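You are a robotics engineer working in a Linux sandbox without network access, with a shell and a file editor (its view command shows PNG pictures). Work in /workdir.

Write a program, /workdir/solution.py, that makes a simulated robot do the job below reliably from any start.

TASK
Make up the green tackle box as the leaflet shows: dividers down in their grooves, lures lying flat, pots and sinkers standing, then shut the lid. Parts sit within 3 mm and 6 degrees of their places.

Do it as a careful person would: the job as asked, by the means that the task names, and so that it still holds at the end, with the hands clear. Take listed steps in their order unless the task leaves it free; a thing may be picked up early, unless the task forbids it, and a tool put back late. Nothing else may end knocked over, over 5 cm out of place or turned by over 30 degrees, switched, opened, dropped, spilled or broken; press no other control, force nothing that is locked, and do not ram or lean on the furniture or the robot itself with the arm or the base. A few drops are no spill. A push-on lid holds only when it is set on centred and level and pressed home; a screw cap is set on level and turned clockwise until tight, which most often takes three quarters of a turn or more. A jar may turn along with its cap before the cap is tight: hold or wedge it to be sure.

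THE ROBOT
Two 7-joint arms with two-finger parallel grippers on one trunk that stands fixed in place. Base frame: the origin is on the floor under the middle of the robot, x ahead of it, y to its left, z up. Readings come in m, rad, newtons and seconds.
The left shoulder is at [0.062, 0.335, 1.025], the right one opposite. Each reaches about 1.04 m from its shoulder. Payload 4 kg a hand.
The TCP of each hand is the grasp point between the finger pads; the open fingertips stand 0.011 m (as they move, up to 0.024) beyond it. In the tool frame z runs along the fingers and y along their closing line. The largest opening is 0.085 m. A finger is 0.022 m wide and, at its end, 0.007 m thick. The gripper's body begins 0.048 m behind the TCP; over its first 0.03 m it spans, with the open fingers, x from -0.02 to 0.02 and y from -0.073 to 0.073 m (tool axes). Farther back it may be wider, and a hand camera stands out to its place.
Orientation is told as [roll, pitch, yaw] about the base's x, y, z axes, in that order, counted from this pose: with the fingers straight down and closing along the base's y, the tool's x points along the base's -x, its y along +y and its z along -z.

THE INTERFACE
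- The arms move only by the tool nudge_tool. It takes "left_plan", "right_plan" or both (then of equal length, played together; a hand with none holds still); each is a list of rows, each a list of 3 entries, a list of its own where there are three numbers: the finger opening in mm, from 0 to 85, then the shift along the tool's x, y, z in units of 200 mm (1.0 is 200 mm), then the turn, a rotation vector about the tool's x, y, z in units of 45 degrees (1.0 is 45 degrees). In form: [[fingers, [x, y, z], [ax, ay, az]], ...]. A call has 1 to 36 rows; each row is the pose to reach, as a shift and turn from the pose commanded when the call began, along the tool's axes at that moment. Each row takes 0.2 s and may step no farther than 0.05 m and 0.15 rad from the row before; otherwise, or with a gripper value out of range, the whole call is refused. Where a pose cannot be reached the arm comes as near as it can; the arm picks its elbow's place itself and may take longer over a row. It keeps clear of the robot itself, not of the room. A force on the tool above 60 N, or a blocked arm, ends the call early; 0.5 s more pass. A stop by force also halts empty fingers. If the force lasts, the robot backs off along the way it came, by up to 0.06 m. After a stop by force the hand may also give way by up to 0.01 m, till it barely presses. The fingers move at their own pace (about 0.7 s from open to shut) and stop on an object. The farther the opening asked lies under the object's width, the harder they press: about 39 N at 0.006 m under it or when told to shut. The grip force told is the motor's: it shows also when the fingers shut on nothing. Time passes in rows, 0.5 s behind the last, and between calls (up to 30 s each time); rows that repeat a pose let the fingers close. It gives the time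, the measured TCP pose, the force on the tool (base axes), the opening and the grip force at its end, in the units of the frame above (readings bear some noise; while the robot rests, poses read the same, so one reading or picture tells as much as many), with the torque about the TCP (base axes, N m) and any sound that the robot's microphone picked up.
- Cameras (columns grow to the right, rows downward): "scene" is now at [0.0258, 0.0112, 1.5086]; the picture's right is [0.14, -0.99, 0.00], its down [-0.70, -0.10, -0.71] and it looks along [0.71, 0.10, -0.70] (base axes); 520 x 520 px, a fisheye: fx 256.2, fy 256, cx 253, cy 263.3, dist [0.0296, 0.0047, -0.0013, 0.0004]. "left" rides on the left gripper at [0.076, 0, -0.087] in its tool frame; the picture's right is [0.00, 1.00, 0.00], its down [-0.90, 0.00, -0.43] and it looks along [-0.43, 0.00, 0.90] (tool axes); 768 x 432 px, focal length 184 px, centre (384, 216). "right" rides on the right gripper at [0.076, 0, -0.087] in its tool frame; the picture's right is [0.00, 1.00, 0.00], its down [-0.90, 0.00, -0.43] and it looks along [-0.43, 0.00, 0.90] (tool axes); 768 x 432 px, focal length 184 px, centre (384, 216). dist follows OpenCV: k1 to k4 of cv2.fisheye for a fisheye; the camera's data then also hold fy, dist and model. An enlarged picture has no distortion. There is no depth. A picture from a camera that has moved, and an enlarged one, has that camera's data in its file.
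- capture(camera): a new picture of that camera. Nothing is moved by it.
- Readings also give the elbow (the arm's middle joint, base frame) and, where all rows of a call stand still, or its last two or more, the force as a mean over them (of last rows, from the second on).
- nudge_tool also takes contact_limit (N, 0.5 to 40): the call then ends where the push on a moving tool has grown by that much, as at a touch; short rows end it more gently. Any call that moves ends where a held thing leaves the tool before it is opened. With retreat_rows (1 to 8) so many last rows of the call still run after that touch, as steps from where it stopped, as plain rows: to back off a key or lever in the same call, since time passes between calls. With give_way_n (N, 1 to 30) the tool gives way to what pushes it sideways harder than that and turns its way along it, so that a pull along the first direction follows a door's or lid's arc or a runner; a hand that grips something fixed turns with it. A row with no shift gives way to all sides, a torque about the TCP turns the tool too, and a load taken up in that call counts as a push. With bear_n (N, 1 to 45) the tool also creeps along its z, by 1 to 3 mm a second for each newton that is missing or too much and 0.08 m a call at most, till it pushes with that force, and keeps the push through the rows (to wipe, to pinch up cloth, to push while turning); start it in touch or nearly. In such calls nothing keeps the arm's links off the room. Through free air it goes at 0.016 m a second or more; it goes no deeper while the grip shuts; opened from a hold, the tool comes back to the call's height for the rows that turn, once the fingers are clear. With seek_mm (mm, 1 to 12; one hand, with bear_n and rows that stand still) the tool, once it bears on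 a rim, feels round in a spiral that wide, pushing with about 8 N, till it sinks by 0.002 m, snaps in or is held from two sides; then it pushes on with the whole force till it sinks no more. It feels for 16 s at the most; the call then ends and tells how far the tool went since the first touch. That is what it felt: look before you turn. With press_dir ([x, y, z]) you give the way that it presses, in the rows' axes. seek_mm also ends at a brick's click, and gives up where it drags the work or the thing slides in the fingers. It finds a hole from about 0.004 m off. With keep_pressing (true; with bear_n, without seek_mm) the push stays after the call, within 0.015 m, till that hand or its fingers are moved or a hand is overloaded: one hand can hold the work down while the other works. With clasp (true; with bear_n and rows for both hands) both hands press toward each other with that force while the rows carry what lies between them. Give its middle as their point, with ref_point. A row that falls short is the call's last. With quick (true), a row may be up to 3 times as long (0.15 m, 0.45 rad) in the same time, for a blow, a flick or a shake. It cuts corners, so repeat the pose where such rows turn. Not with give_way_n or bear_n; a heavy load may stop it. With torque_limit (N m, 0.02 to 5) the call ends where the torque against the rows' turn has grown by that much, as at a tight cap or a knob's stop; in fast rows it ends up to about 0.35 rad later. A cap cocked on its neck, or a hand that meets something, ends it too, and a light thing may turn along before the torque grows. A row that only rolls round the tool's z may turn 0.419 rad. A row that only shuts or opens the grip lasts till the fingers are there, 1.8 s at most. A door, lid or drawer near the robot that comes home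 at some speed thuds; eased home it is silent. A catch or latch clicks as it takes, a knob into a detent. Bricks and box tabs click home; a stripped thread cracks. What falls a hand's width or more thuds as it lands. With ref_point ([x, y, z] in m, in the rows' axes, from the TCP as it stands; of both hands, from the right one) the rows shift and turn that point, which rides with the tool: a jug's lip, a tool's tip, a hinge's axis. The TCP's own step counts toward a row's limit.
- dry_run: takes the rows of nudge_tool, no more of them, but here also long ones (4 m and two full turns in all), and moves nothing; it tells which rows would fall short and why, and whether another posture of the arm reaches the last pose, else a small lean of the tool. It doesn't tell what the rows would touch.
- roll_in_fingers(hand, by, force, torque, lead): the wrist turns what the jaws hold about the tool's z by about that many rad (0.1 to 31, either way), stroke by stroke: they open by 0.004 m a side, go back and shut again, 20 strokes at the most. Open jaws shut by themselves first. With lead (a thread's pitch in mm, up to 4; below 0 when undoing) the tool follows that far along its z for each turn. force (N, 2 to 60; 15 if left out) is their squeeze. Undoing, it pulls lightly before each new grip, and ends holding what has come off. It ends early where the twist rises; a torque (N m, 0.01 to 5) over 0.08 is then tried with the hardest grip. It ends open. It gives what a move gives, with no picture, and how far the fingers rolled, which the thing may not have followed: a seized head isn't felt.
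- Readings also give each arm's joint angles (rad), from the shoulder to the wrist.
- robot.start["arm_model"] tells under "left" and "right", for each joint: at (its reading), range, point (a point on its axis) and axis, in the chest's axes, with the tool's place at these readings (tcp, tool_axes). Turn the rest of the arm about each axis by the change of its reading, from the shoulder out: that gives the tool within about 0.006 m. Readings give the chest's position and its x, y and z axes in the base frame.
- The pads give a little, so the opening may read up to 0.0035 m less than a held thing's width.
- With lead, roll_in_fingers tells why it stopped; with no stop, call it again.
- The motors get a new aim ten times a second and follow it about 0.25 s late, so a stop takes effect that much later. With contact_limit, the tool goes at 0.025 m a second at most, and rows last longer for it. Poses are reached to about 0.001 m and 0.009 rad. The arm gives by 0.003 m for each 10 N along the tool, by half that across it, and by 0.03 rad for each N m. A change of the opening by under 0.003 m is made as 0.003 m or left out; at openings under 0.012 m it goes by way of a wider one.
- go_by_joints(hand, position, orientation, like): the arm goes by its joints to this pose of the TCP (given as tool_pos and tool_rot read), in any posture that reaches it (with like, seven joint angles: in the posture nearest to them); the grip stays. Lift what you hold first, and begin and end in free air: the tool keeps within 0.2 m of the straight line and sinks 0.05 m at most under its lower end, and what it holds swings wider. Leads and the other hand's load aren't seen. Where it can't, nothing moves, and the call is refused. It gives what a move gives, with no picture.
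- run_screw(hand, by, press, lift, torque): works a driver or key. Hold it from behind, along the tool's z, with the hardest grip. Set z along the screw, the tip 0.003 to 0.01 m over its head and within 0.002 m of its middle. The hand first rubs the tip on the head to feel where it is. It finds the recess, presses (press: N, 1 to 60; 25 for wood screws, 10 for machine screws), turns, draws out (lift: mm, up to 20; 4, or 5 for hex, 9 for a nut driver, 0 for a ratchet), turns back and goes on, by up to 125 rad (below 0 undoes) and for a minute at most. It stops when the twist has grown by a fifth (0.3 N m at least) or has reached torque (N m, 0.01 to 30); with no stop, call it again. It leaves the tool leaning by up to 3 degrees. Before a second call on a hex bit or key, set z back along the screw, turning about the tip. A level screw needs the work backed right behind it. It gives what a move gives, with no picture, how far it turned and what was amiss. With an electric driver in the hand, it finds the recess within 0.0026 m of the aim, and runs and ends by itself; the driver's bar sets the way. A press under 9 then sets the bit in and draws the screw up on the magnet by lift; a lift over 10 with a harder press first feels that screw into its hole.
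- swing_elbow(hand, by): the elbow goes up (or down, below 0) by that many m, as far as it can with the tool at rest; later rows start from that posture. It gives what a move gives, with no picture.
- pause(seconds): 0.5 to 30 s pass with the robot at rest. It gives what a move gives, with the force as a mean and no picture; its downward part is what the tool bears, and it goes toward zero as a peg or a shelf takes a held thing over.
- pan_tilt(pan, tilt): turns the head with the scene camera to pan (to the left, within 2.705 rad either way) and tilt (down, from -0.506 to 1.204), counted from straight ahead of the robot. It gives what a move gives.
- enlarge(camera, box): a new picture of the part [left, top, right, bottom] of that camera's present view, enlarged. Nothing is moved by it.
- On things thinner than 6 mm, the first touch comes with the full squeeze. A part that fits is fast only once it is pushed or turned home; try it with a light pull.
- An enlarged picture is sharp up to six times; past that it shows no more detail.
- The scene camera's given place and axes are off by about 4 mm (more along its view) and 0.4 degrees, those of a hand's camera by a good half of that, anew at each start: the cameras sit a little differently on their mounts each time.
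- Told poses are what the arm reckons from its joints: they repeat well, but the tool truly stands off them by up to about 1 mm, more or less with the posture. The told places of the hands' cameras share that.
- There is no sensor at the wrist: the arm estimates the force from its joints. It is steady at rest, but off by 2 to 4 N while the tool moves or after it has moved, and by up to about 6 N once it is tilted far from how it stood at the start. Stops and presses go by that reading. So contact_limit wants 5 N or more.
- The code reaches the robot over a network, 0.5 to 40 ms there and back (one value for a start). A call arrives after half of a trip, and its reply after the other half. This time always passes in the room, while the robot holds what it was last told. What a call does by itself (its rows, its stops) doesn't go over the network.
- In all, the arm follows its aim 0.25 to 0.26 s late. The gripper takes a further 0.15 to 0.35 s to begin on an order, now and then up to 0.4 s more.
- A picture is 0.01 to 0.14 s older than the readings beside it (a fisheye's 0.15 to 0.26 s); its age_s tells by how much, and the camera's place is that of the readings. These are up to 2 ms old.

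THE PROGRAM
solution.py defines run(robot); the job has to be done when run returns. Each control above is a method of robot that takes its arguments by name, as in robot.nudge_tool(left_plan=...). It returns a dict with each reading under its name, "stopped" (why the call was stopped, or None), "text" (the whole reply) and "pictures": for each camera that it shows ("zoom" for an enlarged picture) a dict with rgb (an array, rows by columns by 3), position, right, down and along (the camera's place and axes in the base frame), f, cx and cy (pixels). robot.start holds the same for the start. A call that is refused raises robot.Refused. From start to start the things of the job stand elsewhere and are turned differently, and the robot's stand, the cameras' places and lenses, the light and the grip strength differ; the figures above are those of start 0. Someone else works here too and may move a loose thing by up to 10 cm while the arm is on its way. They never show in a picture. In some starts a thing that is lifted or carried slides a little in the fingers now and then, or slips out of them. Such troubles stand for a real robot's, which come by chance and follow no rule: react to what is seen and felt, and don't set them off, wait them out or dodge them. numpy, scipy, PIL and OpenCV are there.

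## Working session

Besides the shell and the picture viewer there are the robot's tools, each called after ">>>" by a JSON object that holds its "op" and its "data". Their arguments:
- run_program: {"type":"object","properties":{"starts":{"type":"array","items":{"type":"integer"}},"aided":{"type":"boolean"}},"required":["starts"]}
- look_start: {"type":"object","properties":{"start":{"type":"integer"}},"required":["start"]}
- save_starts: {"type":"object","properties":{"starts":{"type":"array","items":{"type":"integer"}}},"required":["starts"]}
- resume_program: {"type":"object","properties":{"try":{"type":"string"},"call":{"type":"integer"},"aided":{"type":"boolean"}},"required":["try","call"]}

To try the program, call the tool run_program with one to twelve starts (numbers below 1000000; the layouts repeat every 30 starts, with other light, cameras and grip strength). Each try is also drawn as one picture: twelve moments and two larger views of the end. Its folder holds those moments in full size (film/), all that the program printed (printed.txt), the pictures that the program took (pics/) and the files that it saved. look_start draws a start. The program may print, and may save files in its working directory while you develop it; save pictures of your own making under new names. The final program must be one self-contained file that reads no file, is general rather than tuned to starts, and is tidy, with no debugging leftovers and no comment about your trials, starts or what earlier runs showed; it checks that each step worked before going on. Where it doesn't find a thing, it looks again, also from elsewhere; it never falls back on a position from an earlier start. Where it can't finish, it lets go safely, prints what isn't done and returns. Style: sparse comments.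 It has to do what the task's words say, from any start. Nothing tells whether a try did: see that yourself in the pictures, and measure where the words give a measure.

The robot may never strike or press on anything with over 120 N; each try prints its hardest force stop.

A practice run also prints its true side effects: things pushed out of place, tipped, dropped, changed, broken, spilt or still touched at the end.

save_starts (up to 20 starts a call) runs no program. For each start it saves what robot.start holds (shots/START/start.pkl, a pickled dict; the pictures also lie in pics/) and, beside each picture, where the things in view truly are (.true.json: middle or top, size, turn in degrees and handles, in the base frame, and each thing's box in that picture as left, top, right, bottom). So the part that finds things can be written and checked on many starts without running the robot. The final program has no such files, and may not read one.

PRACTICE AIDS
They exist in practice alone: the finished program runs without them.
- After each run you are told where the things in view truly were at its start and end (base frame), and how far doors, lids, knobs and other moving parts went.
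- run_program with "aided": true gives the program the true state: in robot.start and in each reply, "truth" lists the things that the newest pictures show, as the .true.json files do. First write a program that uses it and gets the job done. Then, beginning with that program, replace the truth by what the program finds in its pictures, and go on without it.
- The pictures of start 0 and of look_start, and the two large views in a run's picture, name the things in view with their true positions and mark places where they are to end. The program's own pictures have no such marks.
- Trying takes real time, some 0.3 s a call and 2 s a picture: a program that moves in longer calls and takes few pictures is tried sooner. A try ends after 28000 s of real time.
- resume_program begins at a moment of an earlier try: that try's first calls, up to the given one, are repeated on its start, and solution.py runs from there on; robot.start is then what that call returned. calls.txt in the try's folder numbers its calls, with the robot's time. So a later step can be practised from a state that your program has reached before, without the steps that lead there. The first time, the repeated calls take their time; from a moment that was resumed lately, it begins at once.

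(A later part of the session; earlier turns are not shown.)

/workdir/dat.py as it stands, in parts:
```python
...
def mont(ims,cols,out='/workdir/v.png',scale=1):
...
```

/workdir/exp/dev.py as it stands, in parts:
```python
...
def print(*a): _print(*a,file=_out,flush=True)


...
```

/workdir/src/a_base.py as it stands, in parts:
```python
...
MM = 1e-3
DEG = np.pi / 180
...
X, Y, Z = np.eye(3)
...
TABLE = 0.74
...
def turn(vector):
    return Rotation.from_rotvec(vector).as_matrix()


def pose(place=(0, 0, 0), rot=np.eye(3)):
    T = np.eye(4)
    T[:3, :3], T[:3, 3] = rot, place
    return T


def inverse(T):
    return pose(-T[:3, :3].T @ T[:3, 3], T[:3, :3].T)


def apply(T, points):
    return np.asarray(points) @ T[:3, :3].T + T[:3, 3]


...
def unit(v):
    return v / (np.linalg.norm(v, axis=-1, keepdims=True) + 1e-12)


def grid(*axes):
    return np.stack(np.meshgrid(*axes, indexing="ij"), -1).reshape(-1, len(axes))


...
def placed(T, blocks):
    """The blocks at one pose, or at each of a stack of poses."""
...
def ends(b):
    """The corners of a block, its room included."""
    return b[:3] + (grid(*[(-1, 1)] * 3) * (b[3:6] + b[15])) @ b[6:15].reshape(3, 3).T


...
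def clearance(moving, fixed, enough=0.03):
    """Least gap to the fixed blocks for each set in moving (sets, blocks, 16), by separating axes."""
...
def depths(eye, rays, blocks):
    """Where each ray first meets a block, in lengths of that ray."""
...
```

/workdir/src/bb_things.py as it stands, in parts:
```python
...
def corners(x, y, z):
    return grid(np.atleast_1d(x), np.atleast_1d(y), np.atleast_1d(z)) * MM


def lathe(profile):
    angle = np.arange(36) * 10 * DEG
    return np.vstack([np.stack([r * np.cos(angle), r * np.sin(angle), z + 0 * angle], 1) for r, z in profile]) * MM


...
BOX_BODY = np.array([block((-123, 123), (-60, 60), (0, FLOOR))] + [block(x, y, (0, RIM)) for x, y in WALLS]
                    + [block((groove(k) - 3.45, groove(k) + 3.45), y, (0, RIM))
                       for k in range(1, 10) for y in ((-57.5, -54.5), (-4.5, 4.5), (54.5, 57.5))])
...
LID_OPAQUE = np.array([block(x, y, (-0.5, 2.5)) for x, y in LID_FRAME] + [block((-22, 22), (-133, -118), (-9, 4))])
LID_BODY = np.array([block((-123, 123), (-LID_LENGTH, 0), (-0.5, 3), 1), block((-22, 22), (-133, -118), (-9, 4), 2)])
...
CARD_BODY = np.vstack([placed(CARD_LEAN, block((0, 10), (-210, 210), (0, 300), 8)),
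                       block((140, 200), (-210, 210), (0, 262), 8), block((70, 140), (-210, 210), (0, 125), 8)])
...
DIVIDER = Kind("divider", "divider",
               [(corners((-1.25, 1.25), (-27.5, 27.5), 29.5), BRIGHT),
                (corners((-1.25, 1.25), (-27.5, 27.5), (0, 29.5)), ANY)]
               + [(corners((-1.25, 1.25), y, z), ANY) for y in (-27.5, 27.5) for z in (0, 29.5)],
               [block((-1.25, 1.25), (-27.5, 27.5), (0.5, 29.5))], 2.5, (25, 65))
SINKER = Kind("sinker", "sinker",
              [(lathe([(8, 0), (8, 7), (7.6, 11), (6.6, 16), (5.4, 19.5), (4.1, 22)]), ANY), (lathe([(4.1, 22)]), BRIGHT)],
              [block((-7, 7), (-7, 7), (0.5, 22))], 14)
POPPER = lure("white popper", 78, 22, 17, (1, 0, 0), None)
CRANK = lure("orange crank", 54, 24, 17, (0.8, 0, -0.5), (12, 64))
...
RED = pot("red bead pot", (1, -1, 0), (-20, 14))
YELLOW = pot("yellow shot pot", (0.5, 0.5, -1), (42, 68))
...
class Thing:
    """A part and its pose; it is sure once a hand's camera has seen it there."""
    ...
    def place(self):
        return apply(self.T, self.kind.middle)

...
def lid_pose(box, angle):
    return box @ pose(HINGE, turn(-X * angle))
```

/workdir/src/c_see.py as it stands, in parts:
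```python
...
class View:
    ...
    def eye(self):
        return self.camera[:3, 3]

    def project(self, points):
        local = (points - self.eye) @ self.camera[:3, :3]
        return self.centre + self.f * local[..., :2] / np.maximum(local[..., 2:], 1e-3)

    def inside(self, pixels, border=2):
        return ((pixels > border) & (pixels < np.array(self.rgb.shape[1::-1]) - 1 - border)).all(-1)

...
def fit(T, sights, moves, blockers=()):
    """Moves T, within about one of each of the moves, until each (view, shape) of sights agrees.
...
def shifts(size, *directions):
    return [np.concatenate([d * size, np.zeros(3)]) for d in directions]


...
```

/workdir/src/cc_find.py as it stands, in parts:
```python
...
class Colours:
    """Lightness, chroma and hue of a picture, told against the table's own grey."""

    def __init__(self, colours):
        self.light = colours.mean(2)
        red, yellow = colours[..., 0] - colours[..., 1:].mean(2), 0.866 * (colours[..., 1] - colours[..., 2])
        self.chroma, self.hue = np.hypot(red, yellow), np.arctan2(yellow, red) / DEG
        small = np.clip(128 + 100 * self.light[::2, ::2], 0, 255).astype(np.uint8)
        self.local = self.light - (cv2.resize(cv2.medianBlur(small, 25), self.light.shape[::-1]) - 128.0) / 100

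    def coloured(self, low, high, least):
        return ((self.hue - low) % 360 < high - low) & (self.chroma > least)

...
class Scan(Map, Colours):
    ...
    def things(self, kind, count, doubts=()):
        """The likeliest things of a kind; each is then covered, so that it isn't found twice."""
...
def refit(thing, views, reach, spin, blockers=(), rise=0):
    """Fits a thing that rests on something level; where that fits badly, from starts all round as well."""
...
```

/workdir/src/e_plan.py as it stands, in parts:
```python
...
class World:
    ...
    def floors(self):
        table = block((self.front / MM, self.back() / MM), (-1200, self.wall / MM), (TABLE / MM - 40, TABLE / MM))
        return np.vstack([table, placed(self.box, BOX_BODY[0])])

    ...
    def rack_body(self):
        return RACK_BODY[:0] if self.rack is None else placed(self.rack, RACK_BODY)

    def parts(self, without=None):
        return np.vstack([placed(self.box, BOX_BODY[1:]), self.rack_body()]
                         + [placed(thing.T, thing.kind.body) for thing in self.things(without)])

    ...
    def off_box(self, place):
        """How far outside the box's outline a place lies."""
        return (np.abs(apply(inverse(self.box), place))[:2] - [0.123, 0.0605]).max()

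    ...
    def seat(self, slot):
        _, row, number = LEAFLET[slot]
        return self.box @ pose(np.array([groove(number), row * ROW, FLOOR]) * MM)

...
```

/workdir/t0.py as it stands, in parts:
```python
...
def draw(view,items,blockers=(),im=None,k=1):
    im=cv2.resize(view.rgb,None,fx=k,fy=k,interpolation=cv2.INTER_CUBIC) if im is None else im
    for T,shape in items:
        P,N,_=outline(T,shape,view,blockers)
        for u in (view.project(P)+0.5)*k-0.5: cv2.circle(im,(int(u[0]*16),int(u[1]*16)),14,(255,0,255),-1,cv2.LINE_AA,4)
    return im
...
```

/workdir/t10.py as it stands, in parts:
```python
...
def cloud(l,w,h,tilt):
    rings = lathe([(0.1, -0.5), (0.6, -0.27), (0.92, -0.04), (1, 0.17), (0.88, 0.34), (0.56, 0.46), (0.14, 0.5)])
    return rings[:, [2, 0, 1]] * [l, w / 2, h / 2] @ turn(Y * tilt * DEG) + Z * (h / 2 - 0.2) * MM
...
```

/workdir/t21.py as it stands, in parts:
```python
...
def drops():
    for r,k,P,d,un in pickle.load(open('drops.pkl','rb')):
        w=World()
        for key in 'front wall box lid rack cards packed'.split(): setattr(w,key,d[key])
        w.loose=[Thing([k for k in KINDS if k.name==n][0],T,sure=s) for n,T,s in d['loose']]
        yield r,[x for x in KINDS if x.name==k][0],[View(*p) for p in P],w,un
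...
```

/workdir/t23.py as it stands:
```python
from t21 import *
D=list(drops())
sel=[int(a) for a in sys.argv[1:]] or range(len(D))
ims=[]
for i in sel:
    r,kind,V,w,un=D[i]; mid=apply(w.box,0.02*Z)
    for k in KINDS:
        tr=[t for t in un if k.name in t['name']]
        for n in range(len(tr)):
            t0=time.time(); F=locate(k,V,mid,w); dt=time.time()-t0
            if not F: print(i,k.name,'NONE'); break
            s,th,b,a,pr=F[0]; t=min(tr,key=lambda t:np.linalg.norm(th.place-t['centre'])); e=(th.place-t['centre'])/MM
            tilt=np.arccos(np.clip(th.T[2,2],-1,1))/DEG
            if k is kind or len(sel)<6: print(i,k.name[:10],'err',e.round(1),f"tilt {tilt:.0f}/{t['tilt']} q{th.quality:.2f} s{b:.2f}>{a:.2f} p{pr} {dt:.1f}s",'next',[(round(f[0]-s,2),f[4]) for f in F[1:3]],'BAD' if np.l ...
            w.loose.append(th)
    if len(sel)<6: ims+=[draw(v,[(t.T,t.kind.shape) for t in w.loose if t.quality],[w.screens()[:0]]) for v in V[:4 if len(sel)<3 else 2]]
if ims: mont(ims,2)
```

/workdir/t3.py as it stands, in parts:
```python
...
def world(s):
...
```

View /workdir/v.png

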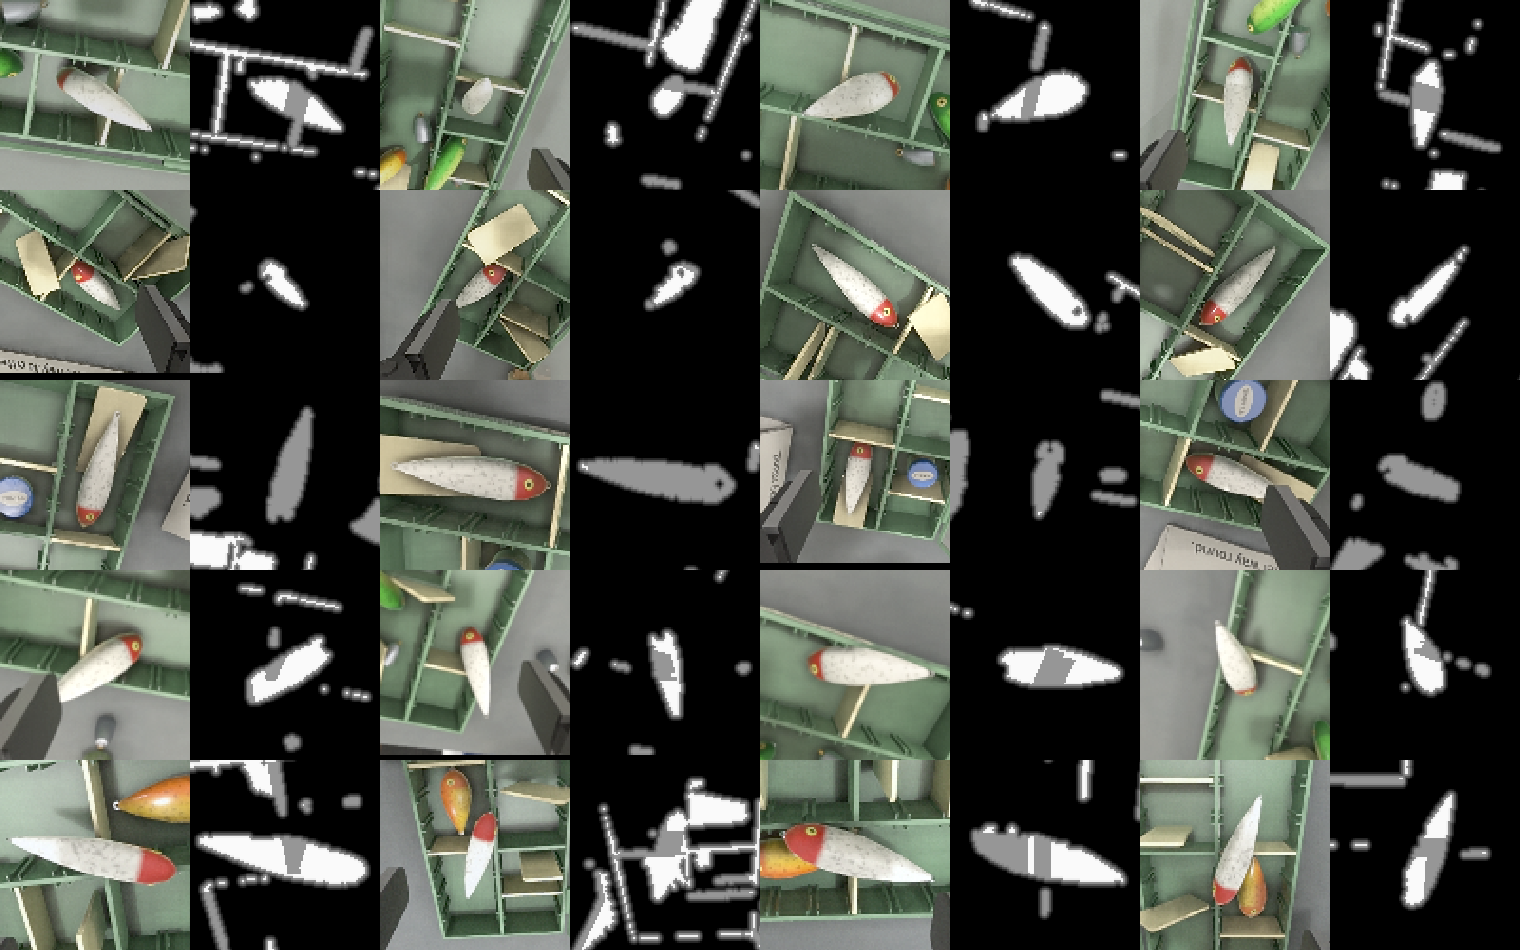

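```bash
cd /workdir; cat > src/cd_stray.py <<'E'


# ---------------------------------------------------------------- finding what has fallen

class Sight:
    """A hand's view at half size, with the depth of everything that is known to be in it."""

    def __init__(self, view, world):
        self.view, self.log, self.marks = view, view.log[::2, ::2], []
        size = self.log.shape[:2]
        pixels = grid(*map(np.arange, size))[:, ::-1].reshape(size + (2,)) * 2
        self.rays = np.dstack([(pixels - view.centre) / view.f, np.ones(size)]) @ view.camera[:3, :3].T
        lid = lid_pose(world.box, world.lid)
        table, box, rack = map(self.render, (world.floors()[:1], placed(world.box, BOX_BODY), world.rack_body()))
        covers = [placed(thing.T, thing.kind.body) for thing in world.things()] + [view.blockers, placed(lid, LID_OPAQUE)]
        cover = ndimage.minimum_filter(self.render(np.vstack(covers + [placed(card, CARD_BODY[0]) for card in world.cards])), 5)
        self.depth = np.min([table, box, rack, cover], axis=0)
        self.covered = cover <= self.depth
        self.in_box, self.on_rack = box < 9, ndimage.binary_dilation(rack < 9, iterations=2)
        self.veiled = self.render(placed(lid, LID_BODY)) < self.depth
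        self.bare = ~(self.covered | self.in_box | self.on_rack | self.veiled)

    def render(self, blocks):
        depth = np.full(self.rays.shape[:2], 9, np.float32)
        for b in blocks:
            pixels = np.clip(self.view.project(ends(b)) / 2, 0, 1000).astype(int)
            window = np.s_[pixels[:, 1].min():pixels[:, 1].max() + 2, pixels[:, 0].min():pixels[:, 0].max() + 2]
            rays = self.rays[window]
            depth[window] = np.minimum(depth[window], depths(self.view.eye, rays.reshape(-1, 3), b[None]).reshape(rays.shape[:2]))
        return depth

    def evidence(self, kind, grey):
        """One mask for each of the kind's patterns."""
        c = Colours(self.log - grey, int(self.view.f / 22) * 2 + 1)
        if kind is SINKER:
            green = c.chroma * np.cos((c.hue - 150) * DEG)
            dull = green < (0.4 * np.median(green[self.in_box]) if self.in_box.any() else 0)
            apart_from_box = ~ndimage.binary_dilation(self.in_box, iterations=3) & (np.abs(c.local) > 0.15)
            return [(ndimage.binary_erosion(self.in_box) & dull | apart_from_box) & (c.chroma < 0.13),
                    ndimage.binary_dilation(c.coloured(0, 65, 0.14))]
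        if kind is DIVIDER:
            return [c.coloured(35, 80, 0.1) & (c.chroma < 0.55)]
        if kind is POPPER:
            return [(c.light > 0.2) & (c.local > 0.08) & (c.chroma < 0.16), ndimage.binary_fill_holes(c.coloured(*RED.hue, 0.25))]
        least = np.where(self.veiled, 0.15, 0.45 if kind.form == "lure" else 0.3)
        return [ndimage.binary_fill_holes(c.coloured(*kind.hue, least))]

    def mark(self, kind, grey):
        """Maps how much each pixel speaks for a kind, or against it."""
        doubtful = self.covered | self.on_rack & (kind in (CRANK, YELLOW))
        for marked in map(ndimage.binary_closing, self.evidence(kind, grey)):
            inward = ndimage.distance_transform_edt(marked) - ndimage.distance_transform_edt(~marked)
            marks = np.clip(0.4 + inward * 150 / self.view.f, -1.5, np.where(doubtful, 0, 1))
            self.marks.append(marks.astype(np.float32))

    def votes(self, points, pattern=0):
        """The marks at points (sets, points, 3), and which of the points nothing known hides."""
        pixels = (self.view.project(points) / 2).astype(np.float32)
        depth = cv2.remap(self.depth, pixels, None, cv2.INTER_NEAREST)
        seen = ((points - self.view.eye) @ self.view.camera[:3, 2] < depth + MM) & (depth > 0)
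        return cv2.remap(self.marks[pattern], pixels, None, cv2.INTER_LINEAR), seen


def patterns(kind):
    """For each colour of a part: points that show it, their normals, how squarely they must face up, and a weight."""
    if kind.form == "pot":
        band, top = lathe([(13.6, 20), (13.6, 24.5)])[::3], lathe([(12, 26)])[::4]
        return [(np.vstack([band, top]), np.vstack([unit(band * [1, 1, 0]), np.tile(Z, (len(top), 1))]), 0.1, 1)]
    if kind is SINKER:
        side = lathe([(8, 2), (8, 7), (7.5, 12), (6.4, 17), (4.5, 21)])[::5]
        normals = unit(unit(side * [1, 1, 0]) + np.maximum(side[:, 2:] / MM - 7, 0) / 22 * Z)
        return [(np.vstack([side, corners(0, 0, (0, 22))]), np.vstack([normals, -Z, Z]), 0.72, 0.7),
                (corners(0, 0, 25), Z[None], -0.6, 0.3)]
    points = (corners(0, np.linspace(-26.5, 26.5, 7), np.linspace(1, 28.5, 4)) if kind is DIVIDER
              else kind.middle + 0.93 * (kind.cloud[::7] - kind.middle))
    groups = [(points[points[:, 0] < 0.018], 0.7), (points[points[:, 0] > 0.025], 0.3)] if kind is POPPER else [(points, 1)]
    return [(group, 0 * group, -1, weight) for group, weight in groups]


def support(kind, poses, sights, fixed):
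    """How well the pictures speak for each pose; one that floats or sticks in something counts less."""
    core = kind.body.copy()
    core[:, 3:6] *= 0.75
    gap = clearance(placed(poses, core), fixed, 0.012) / MM
    value = -0.08 * np.maximum(-gap, 0) - 0.03 * np.maximum(gap - 7, 0)
    for number, (points, normals, least, weight) in enumerate(patterns(kind)):
        points, normals = (a @ poses[:, :3, :3].transpose(0, 2, 1) for a in (points, normals))
        points, total, count = points + poses[:, None, :3, 3], 0, 0.5
        for sight in sights:
            marks, seen = sight.votes(points, number)
            front = (normals * unit(unit(sight.view.eye - points) + Z * (kind is SINKER))).sum(2) > least
            total, count = total + (marks * seen * front).sum(1), count + (front * (0.3 + 0.7 * seen)).sum(1)
        value += weight * total / count
    return value


def climb(kind, poses, sights, fixed, free, random):
    """The best supported pose near any of the poses; unless it is free, it only moves on the level."""
    for size in (7, 4.5, 3, 2, 1.3, 0.8):
        best = poses[np.argsort(-support(kind, poses, sights, fixed))[:16]]
        poses = best[random.integers(len(best), size=400)] @ pose(kind.middle)
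        steps = size * MM * random.normal(size=(400, 6)) * random.uniform(size=(400, 1)) * [1, 1, free, free, free, 1]
        poses[:, :3, :3] = turn(steps[:, 3:] / np.linalg.norm(kind.cloud[0] - kind.middle)) @ poses[:, :3, :3]
        poses[:, :3, 3] += steps[:, :3]
        poses = np.vstack([best, poses @ pose(-kind.middle)])
    return poses[support(kind, poses, sights, fixed).argmax()]


def clumps(sights, place, reach):
    """Groups of points round a place at which the pictures agree on something; the largest first."""
    axes = [np.arange(-reach, reach, 3 * MM)] * 2 + [np.arange(2, 62, 3) * MM]
    points = (grid(*axes) + [*place[:2], TABLE]).reshape(len(axes[0]), -1, 3)
    votes = np.array([marks * seen for marks, seen in (sight.votes(points) for sight in sights)])
    agreed = ((votes > 0.5).sum(0) >= 2) & (np.minimum(votes, 0).sum(0) > -0.7)
    labels = ndimage.label(agreed.reshape([len(axis) for axis in axes]), np.ones((3, 3, 3)))[0].reshape(agreed.shape)
    sizes = np.bincount(labels[agreed], minlength=1)
    return [points[labels == label] for label in np.argsort(-sizes)[:5] if sizes[label] >= 6]


def scattered(kind, clump, rest, floor, random):
    """Many poses in a clump: at rest on the floor, or, with no rest given, lying anyhow."""
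    spots = clump[random.integers(len(clump), size=2500)] + random.normal(size=(2500, 3)) * 3 * MM
    poses = np.tile(np.eye(4), (len(spots), 1, 1))
    if rest is None:
        poses[:, :3, :3], poses[:, :3, 3] = Rotation.random(len(spots), random).as_matrix(), spots
        return poses @ pose(-kind.middle)
    poses[:, :3, :3], poses[:, :3, 3] = turn(np.outer(random.uniform(0, 7, len(spots)), Z)), spots * [1, 1, 0] + floor * Z
    return poses @ rest


def polish(kind, T, views, screens):
    """Fits the outline of a thing that lies anyhow, from a pose that is nearly right."""
    axes = T[:3, {"divider": [0, 1, 2], "lure": [1, 2]}.get(kind.form, [0, 1])].T
    swings = [np.concatenate([np.cross(axis, -T[:3, :3] @ kind.middle), axis]) * 6 * DEG for axis in axes]
    return fit(T, [(view, kind.shape) for view in views], shifts(2 * MM, X, Y, Z) + swings, screens)


def locate(kind, views, place, reach, world):
    """A part of a kind that lies near a place, in whatever way it has fallen; or None."""
    sights, random, found = [Sight(view, world) for view in views], np.random.default_rng(0), []
    fixed, screens = np.vstack([world.floors(), world.parts()]), [world.screens()]
    grey = np.median(np.vstack([sight.log[sight.bare] for sight in sights] + [sights[0].log[0]]), axis=0)
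    for sight in sights:
        sight.mark(kind, grey)
    for clump, (rest, price) in itertools.product(clumps(sights, place, reach), kind.rests + [(None, 0.08)]):
        free, floor = rest is None, world.seat(0)[2, 3] if world.off_box(clump.mean(0)) < 0 else TABLE
        T = climb(kind, scattered(kind, clump, rest, floor, random), sights, fixed, free, random)
        trials = [T] if support(kind, T[None], sights, fixed)[0] > 0.15 else []
        if trials and kind is not DIVIDER and (kind.form == "lure" or abs(T[2, 2]) < 0.9):
            up = unit(Z - T[:3, 2 * kind.round] * T[2, 2 * kind.round]) if free else Z
            middle = pose(apply(T, kind.middle))
            trials.append(climb(kind, (middle @ pose(rot=turn(up * np.pi)) @ inverse(middle) @ T)[None], sights, fixed, free, random))
        for T in trials:
            T, quality = polish(kind, T, views, screens) if free else refit(Thing(kind, T), views, 2.5 * MM, 8 * DEG, screens)
            after = support(kind, T[None], sights, fixed)[0]
            found.append((quality + after - price, Thing(kind, T, quality, True), 0, after, price))
    return sorted(found, key=lambda f: -f[0])
E
python - <<'E'
p='src/cc_find.py'; s=open(p).read()
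s=s.replace("def __init__(self, colours):","def __init__(self, colours, window=25):").replace("cv2.medianBlur(small, 25)","cv2.medianBlur(small, window)")
open(p,'w').write(s)
E
sed -i 's/locate(k,V,mid,w)/locate(k,V,mid,0.17,w)/; s/(round(f\[0\]-s,2),f\[4\])/"%.2f:%.2f"%(f[0]-s,f[4])/; s/s{b:.2f}>{a:.2f}/s{a:.2f}/' t23.py
(OMP_NUM_THREADS=1 python t23.py $(seq 0 26) > o1.txt 2>&1 & OMP_NUM_THREADS=1 python t23.py $(seq 27 53) > o2.txt 2>&1; wait); cat o1.txt o2.txt | grep -v "^[0-9]* divider.*q0.[6-9].* s0.[6-9].*[^D] *$" | cut -c1-130
```

```text
1 divider err [  5.3  -1.2 -15.9] tilt 90/90 q0.67 s0.57 p0.02 1.7s next ['-0.10:0.00', '-0.11:0.08'] BAD
2 green minn err [-2.2  1.9  3.8] tilt 102/46 q0.60 s0.42 p0.08 1.6s next ['-0.27:0.08', '-0.36:0.00'] 
3 sinker err [189.5  52.    0. ] tilt 0/101 q0.34 s0.78 p0 3.8s next ['-0.04:0.08', '-0.09:0.08'] BAD
4 orange cra err [ 3.  -3.3  0.7] tilt 84/85 q0.66 s0.64 p0.08 2.0s next ['-0.04:0.08', '-0.24:0.08'] BAD
5 white popp err [0.7 1.3 2.6] tilt 82/65 q0.71 s0.16 p0.08 2.4s next ['-0.70:0.08'] 
8 sinker err [-4.5 -1.8  5.4] tilt 122/101 q0.42 s0.82 p0.08 3.9s next ['-0.27:0.08', '-0.30:0.08'] BAD
9 blue swive err [-0.1  0.8  1.8] tilt 91/91 q0.77 s0.43 p0.08 1.3s next ['-0.34:0.02', '-1.13:0.02'] 
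10 yellow sho err [-0.1 -0.6 -0. ] tilt 0/0 q0.77 s0.98 p0 1.3s next ['-0.34:0.08', '-0.37:0.08'] 
11 sinker err [-1.7  1.3  3.6] tilt 118/101 q0.67 s0.82 p0.08 4.0s next ['-0.12:0.02', '-0.34:0.08'] 
11 sinker err [-0.5  0.7  2.9] tilt 126/101 q0.49 s0.50 p0.08 3.8s next ['-0.18:0.02', '-0.28:0.08'] 
12 red bead p err [ 6.2 -2.4  4.6] tilt 50/2 q0.55 s0.78 p0.08 1.3s next ['-0.20:0.08', '-0.70:0.02'] BAD
13 green minn err [-2.7  0.9  5.2] tilt 85/27 q0.55 s0.49 p0.08 2.2s next ['-0.19:0.08', '-0.25:0.08'] 
16 green minn err [ 0.  -1.4  0.8] tilt 161/21 q0.72 s0.38 p0.08 2.0s next ['-0.61:0.08', '-0.78:0.08'] 
17 yellow sho err [ 1.  -0.3 -2.8] tilt 0/0 q0.67 s0.91 p0 1.4s next ['-0.31:0.08', '-0.32:0.02'] 
18 blue swive err [-0.7  4.9 -3.9] tilt 83/90 q0.56 s-0.04 p0.08 1.3s next ['-0.01:0.02', '-0.38:0.08'] BAD
19 sinker err [-1.   1.3 -0.4] tilt 101/101 q0.63 s0.84 p0.02 3.0s next ['-0.12:0.08', '-0.60:0.00'] 
19 sinker err [-58.3 159.2  -1.1] tilt 127/101 q0.27 s0.17 p0.08 2.4s next ['-0.08:0.02', '-0.10:0.08'] BAD
20 blue swivel pot NONE
20 sinker err [-1.   1.6 -0.6] tilt 101/101 q0.64 s0.78 p0.02 4.0s next ['-0.06:0.08', '-0.39:0.08'] 
20 sinker err [-0.5  0.7 -0.6] tilt 101/101 q0.46 s0.38 p0.02 3.8s next ['-0.07:0.08', '-0.13:0.00'] 
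20 sinker err [-186.5  -52.3   -0.4] tilt 119/101 q0.10 s0.56 p0.08 2.9s next ['-0.01:0.08', '-0.12:0.08'] BAD
21 red bead p err [ 0.8 -0.2 -0.6] tilt 90/93 q0.72 s0.64 p0.02 1.3s next ['-0.19:0.08', '-1.59:0.08'] 
22 sinker err [-0.7  1.5 -0.6] tilt 101/101 q0.63 s0.79 p0.02 4.1s next ['-0.06:0.08', '-0.46:0.08'] 
22 sinker err [-0.5  1.6  1.8] tilt 120/101 q0.36 s0.75 p0.08 3.7s next ['-0.25:0.02', '-0.35:0.00'] 
22 sinker err [-100.   -58.9   12.2] tilt 38/0 q0.21 s0.27 p0.08 3.0s next ['-0.10:0.08', '-0.11:0.08'] BAD
23 divider err [ 3.4  3.  -3.3] tilt 0/85 q0.39 s0.82 p0 1.8s next ['-0.04:0.08', '-0.27:0.02'] BAD
24 divider err [-1.7 -3.4  6.3] tilt 74/85 q0.42 s0.85 p0.08 1.3s next ['-0.00:0.00', '-0.29:0.02'] 
25 yellow sho err [-1.1  1.4  2.1] tilt 105/90 q0.74 s0.91 p0.08 2.9s next ['-0.10:0.02', '-0.62:0.02'] 
26 white popp err [-0.   0.   0.1] tilt 0/25 q0.90 s0.15 p0 1.6s next ['-0.08:0.08', '-0.94:0.00'] 
27 blue swive err [-0.1 -4.1 19.4] tilt 167/14 q0.77 s0.61 p0.08 1.8s next ['-0.10:0.08', '-0.52:0.00'] BAD
30 divider err [ 0.2 -1.1  0.7] tilt 97/90 q0.55 s0.69 p0.08 1.8s next ['-0.29:0.00', '-0.47:0.02'] 
31 white popper NONE
31 green minn err [ 6.8 14.1  0.6] tilt 0/25 q0.63 s0.72 p0 2.7s next ['-0.09:0.08', '-0.50:0.00'] BAD
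32 white popper NONE
32 red bead pot NONE
33 white popper NONE
33 red bead pot NONE
33 sinker err [-0.2 -2.8 -0.2] tilt 101/101 q0.63 s0.59 p0.02 2.2s next ['-0.12:0.02', '-0.22:0.08'] 
34 white popper NONE
34 red bead pot NONE
34 sinker err [ 1.1  1.4 -0. ] tilt 101/101 q0.68 s0.82 p0.02 2.5s next ['-0.16:0.08', '-0.32:0.02'] 
34 sinker err [-0.5 -2.9 -0. ] tilt 101/101 q0.66 s0.52 p0.02 1.9s next ['-0.09:0.02', '-0.27:0.08'] 
35 white popper NONE
35 orange cra err [2.3 1.5 3.6] tilt 89/54 q0.63 s0.89 p0.08 1.8s next ['-0.15:0.08', '-0.18:0.08'] 
35 red bead pot NONE
36 white popper NONE
36 red bead pot NONE
36 yellow sho err [ 5.4 57.4 18.6] tilt 137/90 q0.24 s0.56 p0.08 3.0s next ['-0.14:0.08', '-0.39:0.08'] BAD
37 white popper NONE
37 red bead pot NONE
37 sinker err [1.3 1.5 0.1] tilt 101/101 q0.68 s0.79 p0.02 4.4s next ['-0.24:0.08', '-0.28:0.08'] 
37 sinker err [ 0.5 -0.7 -2.2] tilt 0/0 q0.85 s0.68 p0 4.2s next ['-0.37:0.08', '-0.41:0.08'] 
37 sinker err [56.5 64.1  0.4] tilt 75/0 q0.48 s0.77 p0.08 4.4s next ['-0.04:0.08', '-0.05:0.02'] BAD
39 divider err [-7.3  1.3 -7.5] tilt 0/108 q0.38 s0.85 p0 1.1s next ['-0.04:0.08', '-0.41:0.02'] BAD
40 green minn err [ 0.9 -0.4  2.6] tilt 120/102 q0.73 s0.83 p0.08 1.1s next ['-0.67:0.08', '-1.28:0.00'] 
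41 white popp err [-1.5 -2.9  2.3] tilt 88/49 q0.64 s0.33 p0.08 1.0s next ['-0.97:0.08'] 
42 sinker err [-4.1  3.9  3.5] tilt 0/101 q0.52 s0.53 p0 3.7s next ['-0.08:0.02', '-0.11:0.08'] BAD
43 sinker err [3.5 3.9 2.3] tilt 116/93 q0.37 s0.66 p0.08 3.1s next ['-0.05:0.08', '-0.13:0.02'] BAD
43 sinker err [-2.4  0.1  5.4] tilt 131/101 q0.47 s0.60 p0.08 2.3s next ['-0.20:0.02', '-0.22:0.02'] 
44 orange cra err [-1.3  0.4  3.8] tilt 20/3 q0.85 s0.88 p0.08 1.1s next ['-0.03:0.00', '-0.76:0.00'] 
45 sinker err [ 0.4 -0.4 -2.1] tilt 0/0 q0.75 s0.72 p0 3.7s next ['-0.03:0.08', '-0.43:0.08'] 
45 sinker err [3.6 3.7 3.9] tilt 122/101 q0.38 s0.74 p0.08 3.1s next ['-0.04:0.08', '-0.07:0.02'] BAD
45 sinker err [1.6 6.1 0.2] tilt 101/101 q0.58 s0.35 p0.02 2.4s next ['-0.00:0.02', '-0.13:0.00'] BAD
46 red bead p err [ 0.1 -2.6  5.5] tilt 111/90 q0.59 s0.35 p0.08 1.0s next ['-0.77:0.08'] 
49 yellow sho err [-0.1 -1.9 -0.4] tilt 90/90 q0.86 s0.93 p0.02 1.4s next ['-0.04:0.08', '-0.17:0.02'] 
50 white popp err [-1.4 -1.9  2.2] tilt 110/74 q0.74 s0.72 p0.08 2.8s next ['-0.93:0.08', '-1.16:0.08'] 
51 sinker err [ 0.1 -0.9 -2.3] tilt 0/0 q0.84 s0.76 p0 2.9s next ['-0.14:0.08', '-0.85:0.02'] 
52 green minn err [-8.6  5.  12.8] tilt 104/24 q0.34 s0.36 p0.08 1.3s next ['-0.07:0.08', '-0.45:0.08'] BAD
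53 blue swive err [ 0.2 -1.  -0.5] tilt 90/90 q0.78 s0.17 p0.02 1.4s next ['-0.28:0.08', '-0.54:0.08'] 
```

```bash
cd /workdir; cat > t25.py <<'E'
from t21 import *
D=list(drops()); ims=[]
for i in map(int,sys.argv[1:]):
    r,kind,V,w,un=D[i]; mid=apply(w.box,0.02*Z)
    prev=D[i-1][4] if D[i-1][0]==r else []
    tr=[t for t in un if kind.name in t['name']]
    t=max(tr,key=lambda t:min([np.linalg.norm(np.subtract(t['centre'],p['centre'])) for p in prev if kind.name in p['name']],default=1)); c=np.array(t['centre'])
    F=locate(kind,V,c,0.04,w); F=[f for f in F if np.linalg.norm(f[1].place-c)<0.035]
    for f in F[:3]: print(i,kind.name,((f[1].place-c)/MM).round(1),'tilt %.0f/%d q%.2f s%.2f p%.2f'%(np.arccos(np.clip(f[1].T[2,2],-1,1))/DEG,t['tilt'],f[1].quality,f[3],f[4]))
    for v in V:
        s=Sight(v,w); s.mark(kind,np.median(s.log[s.bare],axis=0)); R=int(v.f/250*(25 if kind.round else 36)); u=(v.project(c)/2).astype(int)
        def cr(a,k): 
            a=np.pad(a,((R*k,R*k),(R*k,R*k))+((0,0),)*(a.ndim-2)); return cv2.resize(np.uint8(np.clip(a[u[1]*k:(u[1]+2*R)*k,u[0]*k:(u[0]+2*R)*k],0,255)),(230,230)) if v.inside(u*2.) else np.zeros((230,230),np.uint8)
        im=cv2.resize(np.uint8(255*(v.rgb/255)**0.7),None,fx=3,fy=3,interpolation=cv2.INTER_CUBIC)
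        if F: draw(v,[(F[0][1].T,kind.shape)],[w.screens()],im,3)
        ims+=[cr(im,6),cr(np.dstack([150+100*s.marks[k] for k in (-1,0,0)]),1)]
mont(ims,8)
E
python t25.py 1 23 39 27 26 52
```

```text
1 divider [-6.6 -3.  -3.5] tilt 176/90 q0.35 s0.88 p0.08
1 divider [-0.1  8.6 -2.4] tilt 0/90 q0.33 s0.81 p0.00
1 divider [  5.1  -1.9 -15.9] tilt 90/90 q0.57 s0.53 p0.02
23 divider [ 2.8  0.2 -4.8] tilt 174/85 q0.48 s0.82 p0.08
23 divider [ 3.3  3.  -3.3] tilt 0/85 q0.35 s0.84 p0.00
23 divider [ -5.1   3.9 -16.8] tilt 90/85 q0.53 s0.50 p0.02
39 divider [-1.1 -1.9 -1.2] tilt 66/108 q0.55 s0.78 p0.08
39 divider [-3.1  1.9 -7.5] tilt 0/108 q0.32 s0.88 p0.00
39 divider [ -5.2   5.4 -21. ] tilt 90/108 q0.33 s0.28 p0.02
27 blue swivel pot [-0.2 -3.3 19.7] tilt 171/14 q0.77 s0.59 p0.08
27 blue swivel pot [ 0.5 -0.2  1. ] tilt 13/14 q0.86 s0.39 p0.08
27 blue swivel pot [ 0.4 -3.7 -3.3] tilt 0/14 q0.69 s0.19 p0.00
26 white popper [0.1 0.3 0.1] tilt 0/25 q0.90 s0.15 p0.00
26 white popper [1.4 1.2 2.6] tilt 145/25 q0.85 s0.08 p0.08
26 white popper [1.9 4.3 0.1] tilt 0/25 q0.59 s-0.46 p0.00
52 green minnow [-9.8  2.8 14.5] tilt 105/24 q0.32 s0.49 p0.08
52 green minnow [-9.1  1.8 11.3] tilt 95/24 q0.23 s0.38 p0.08
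```

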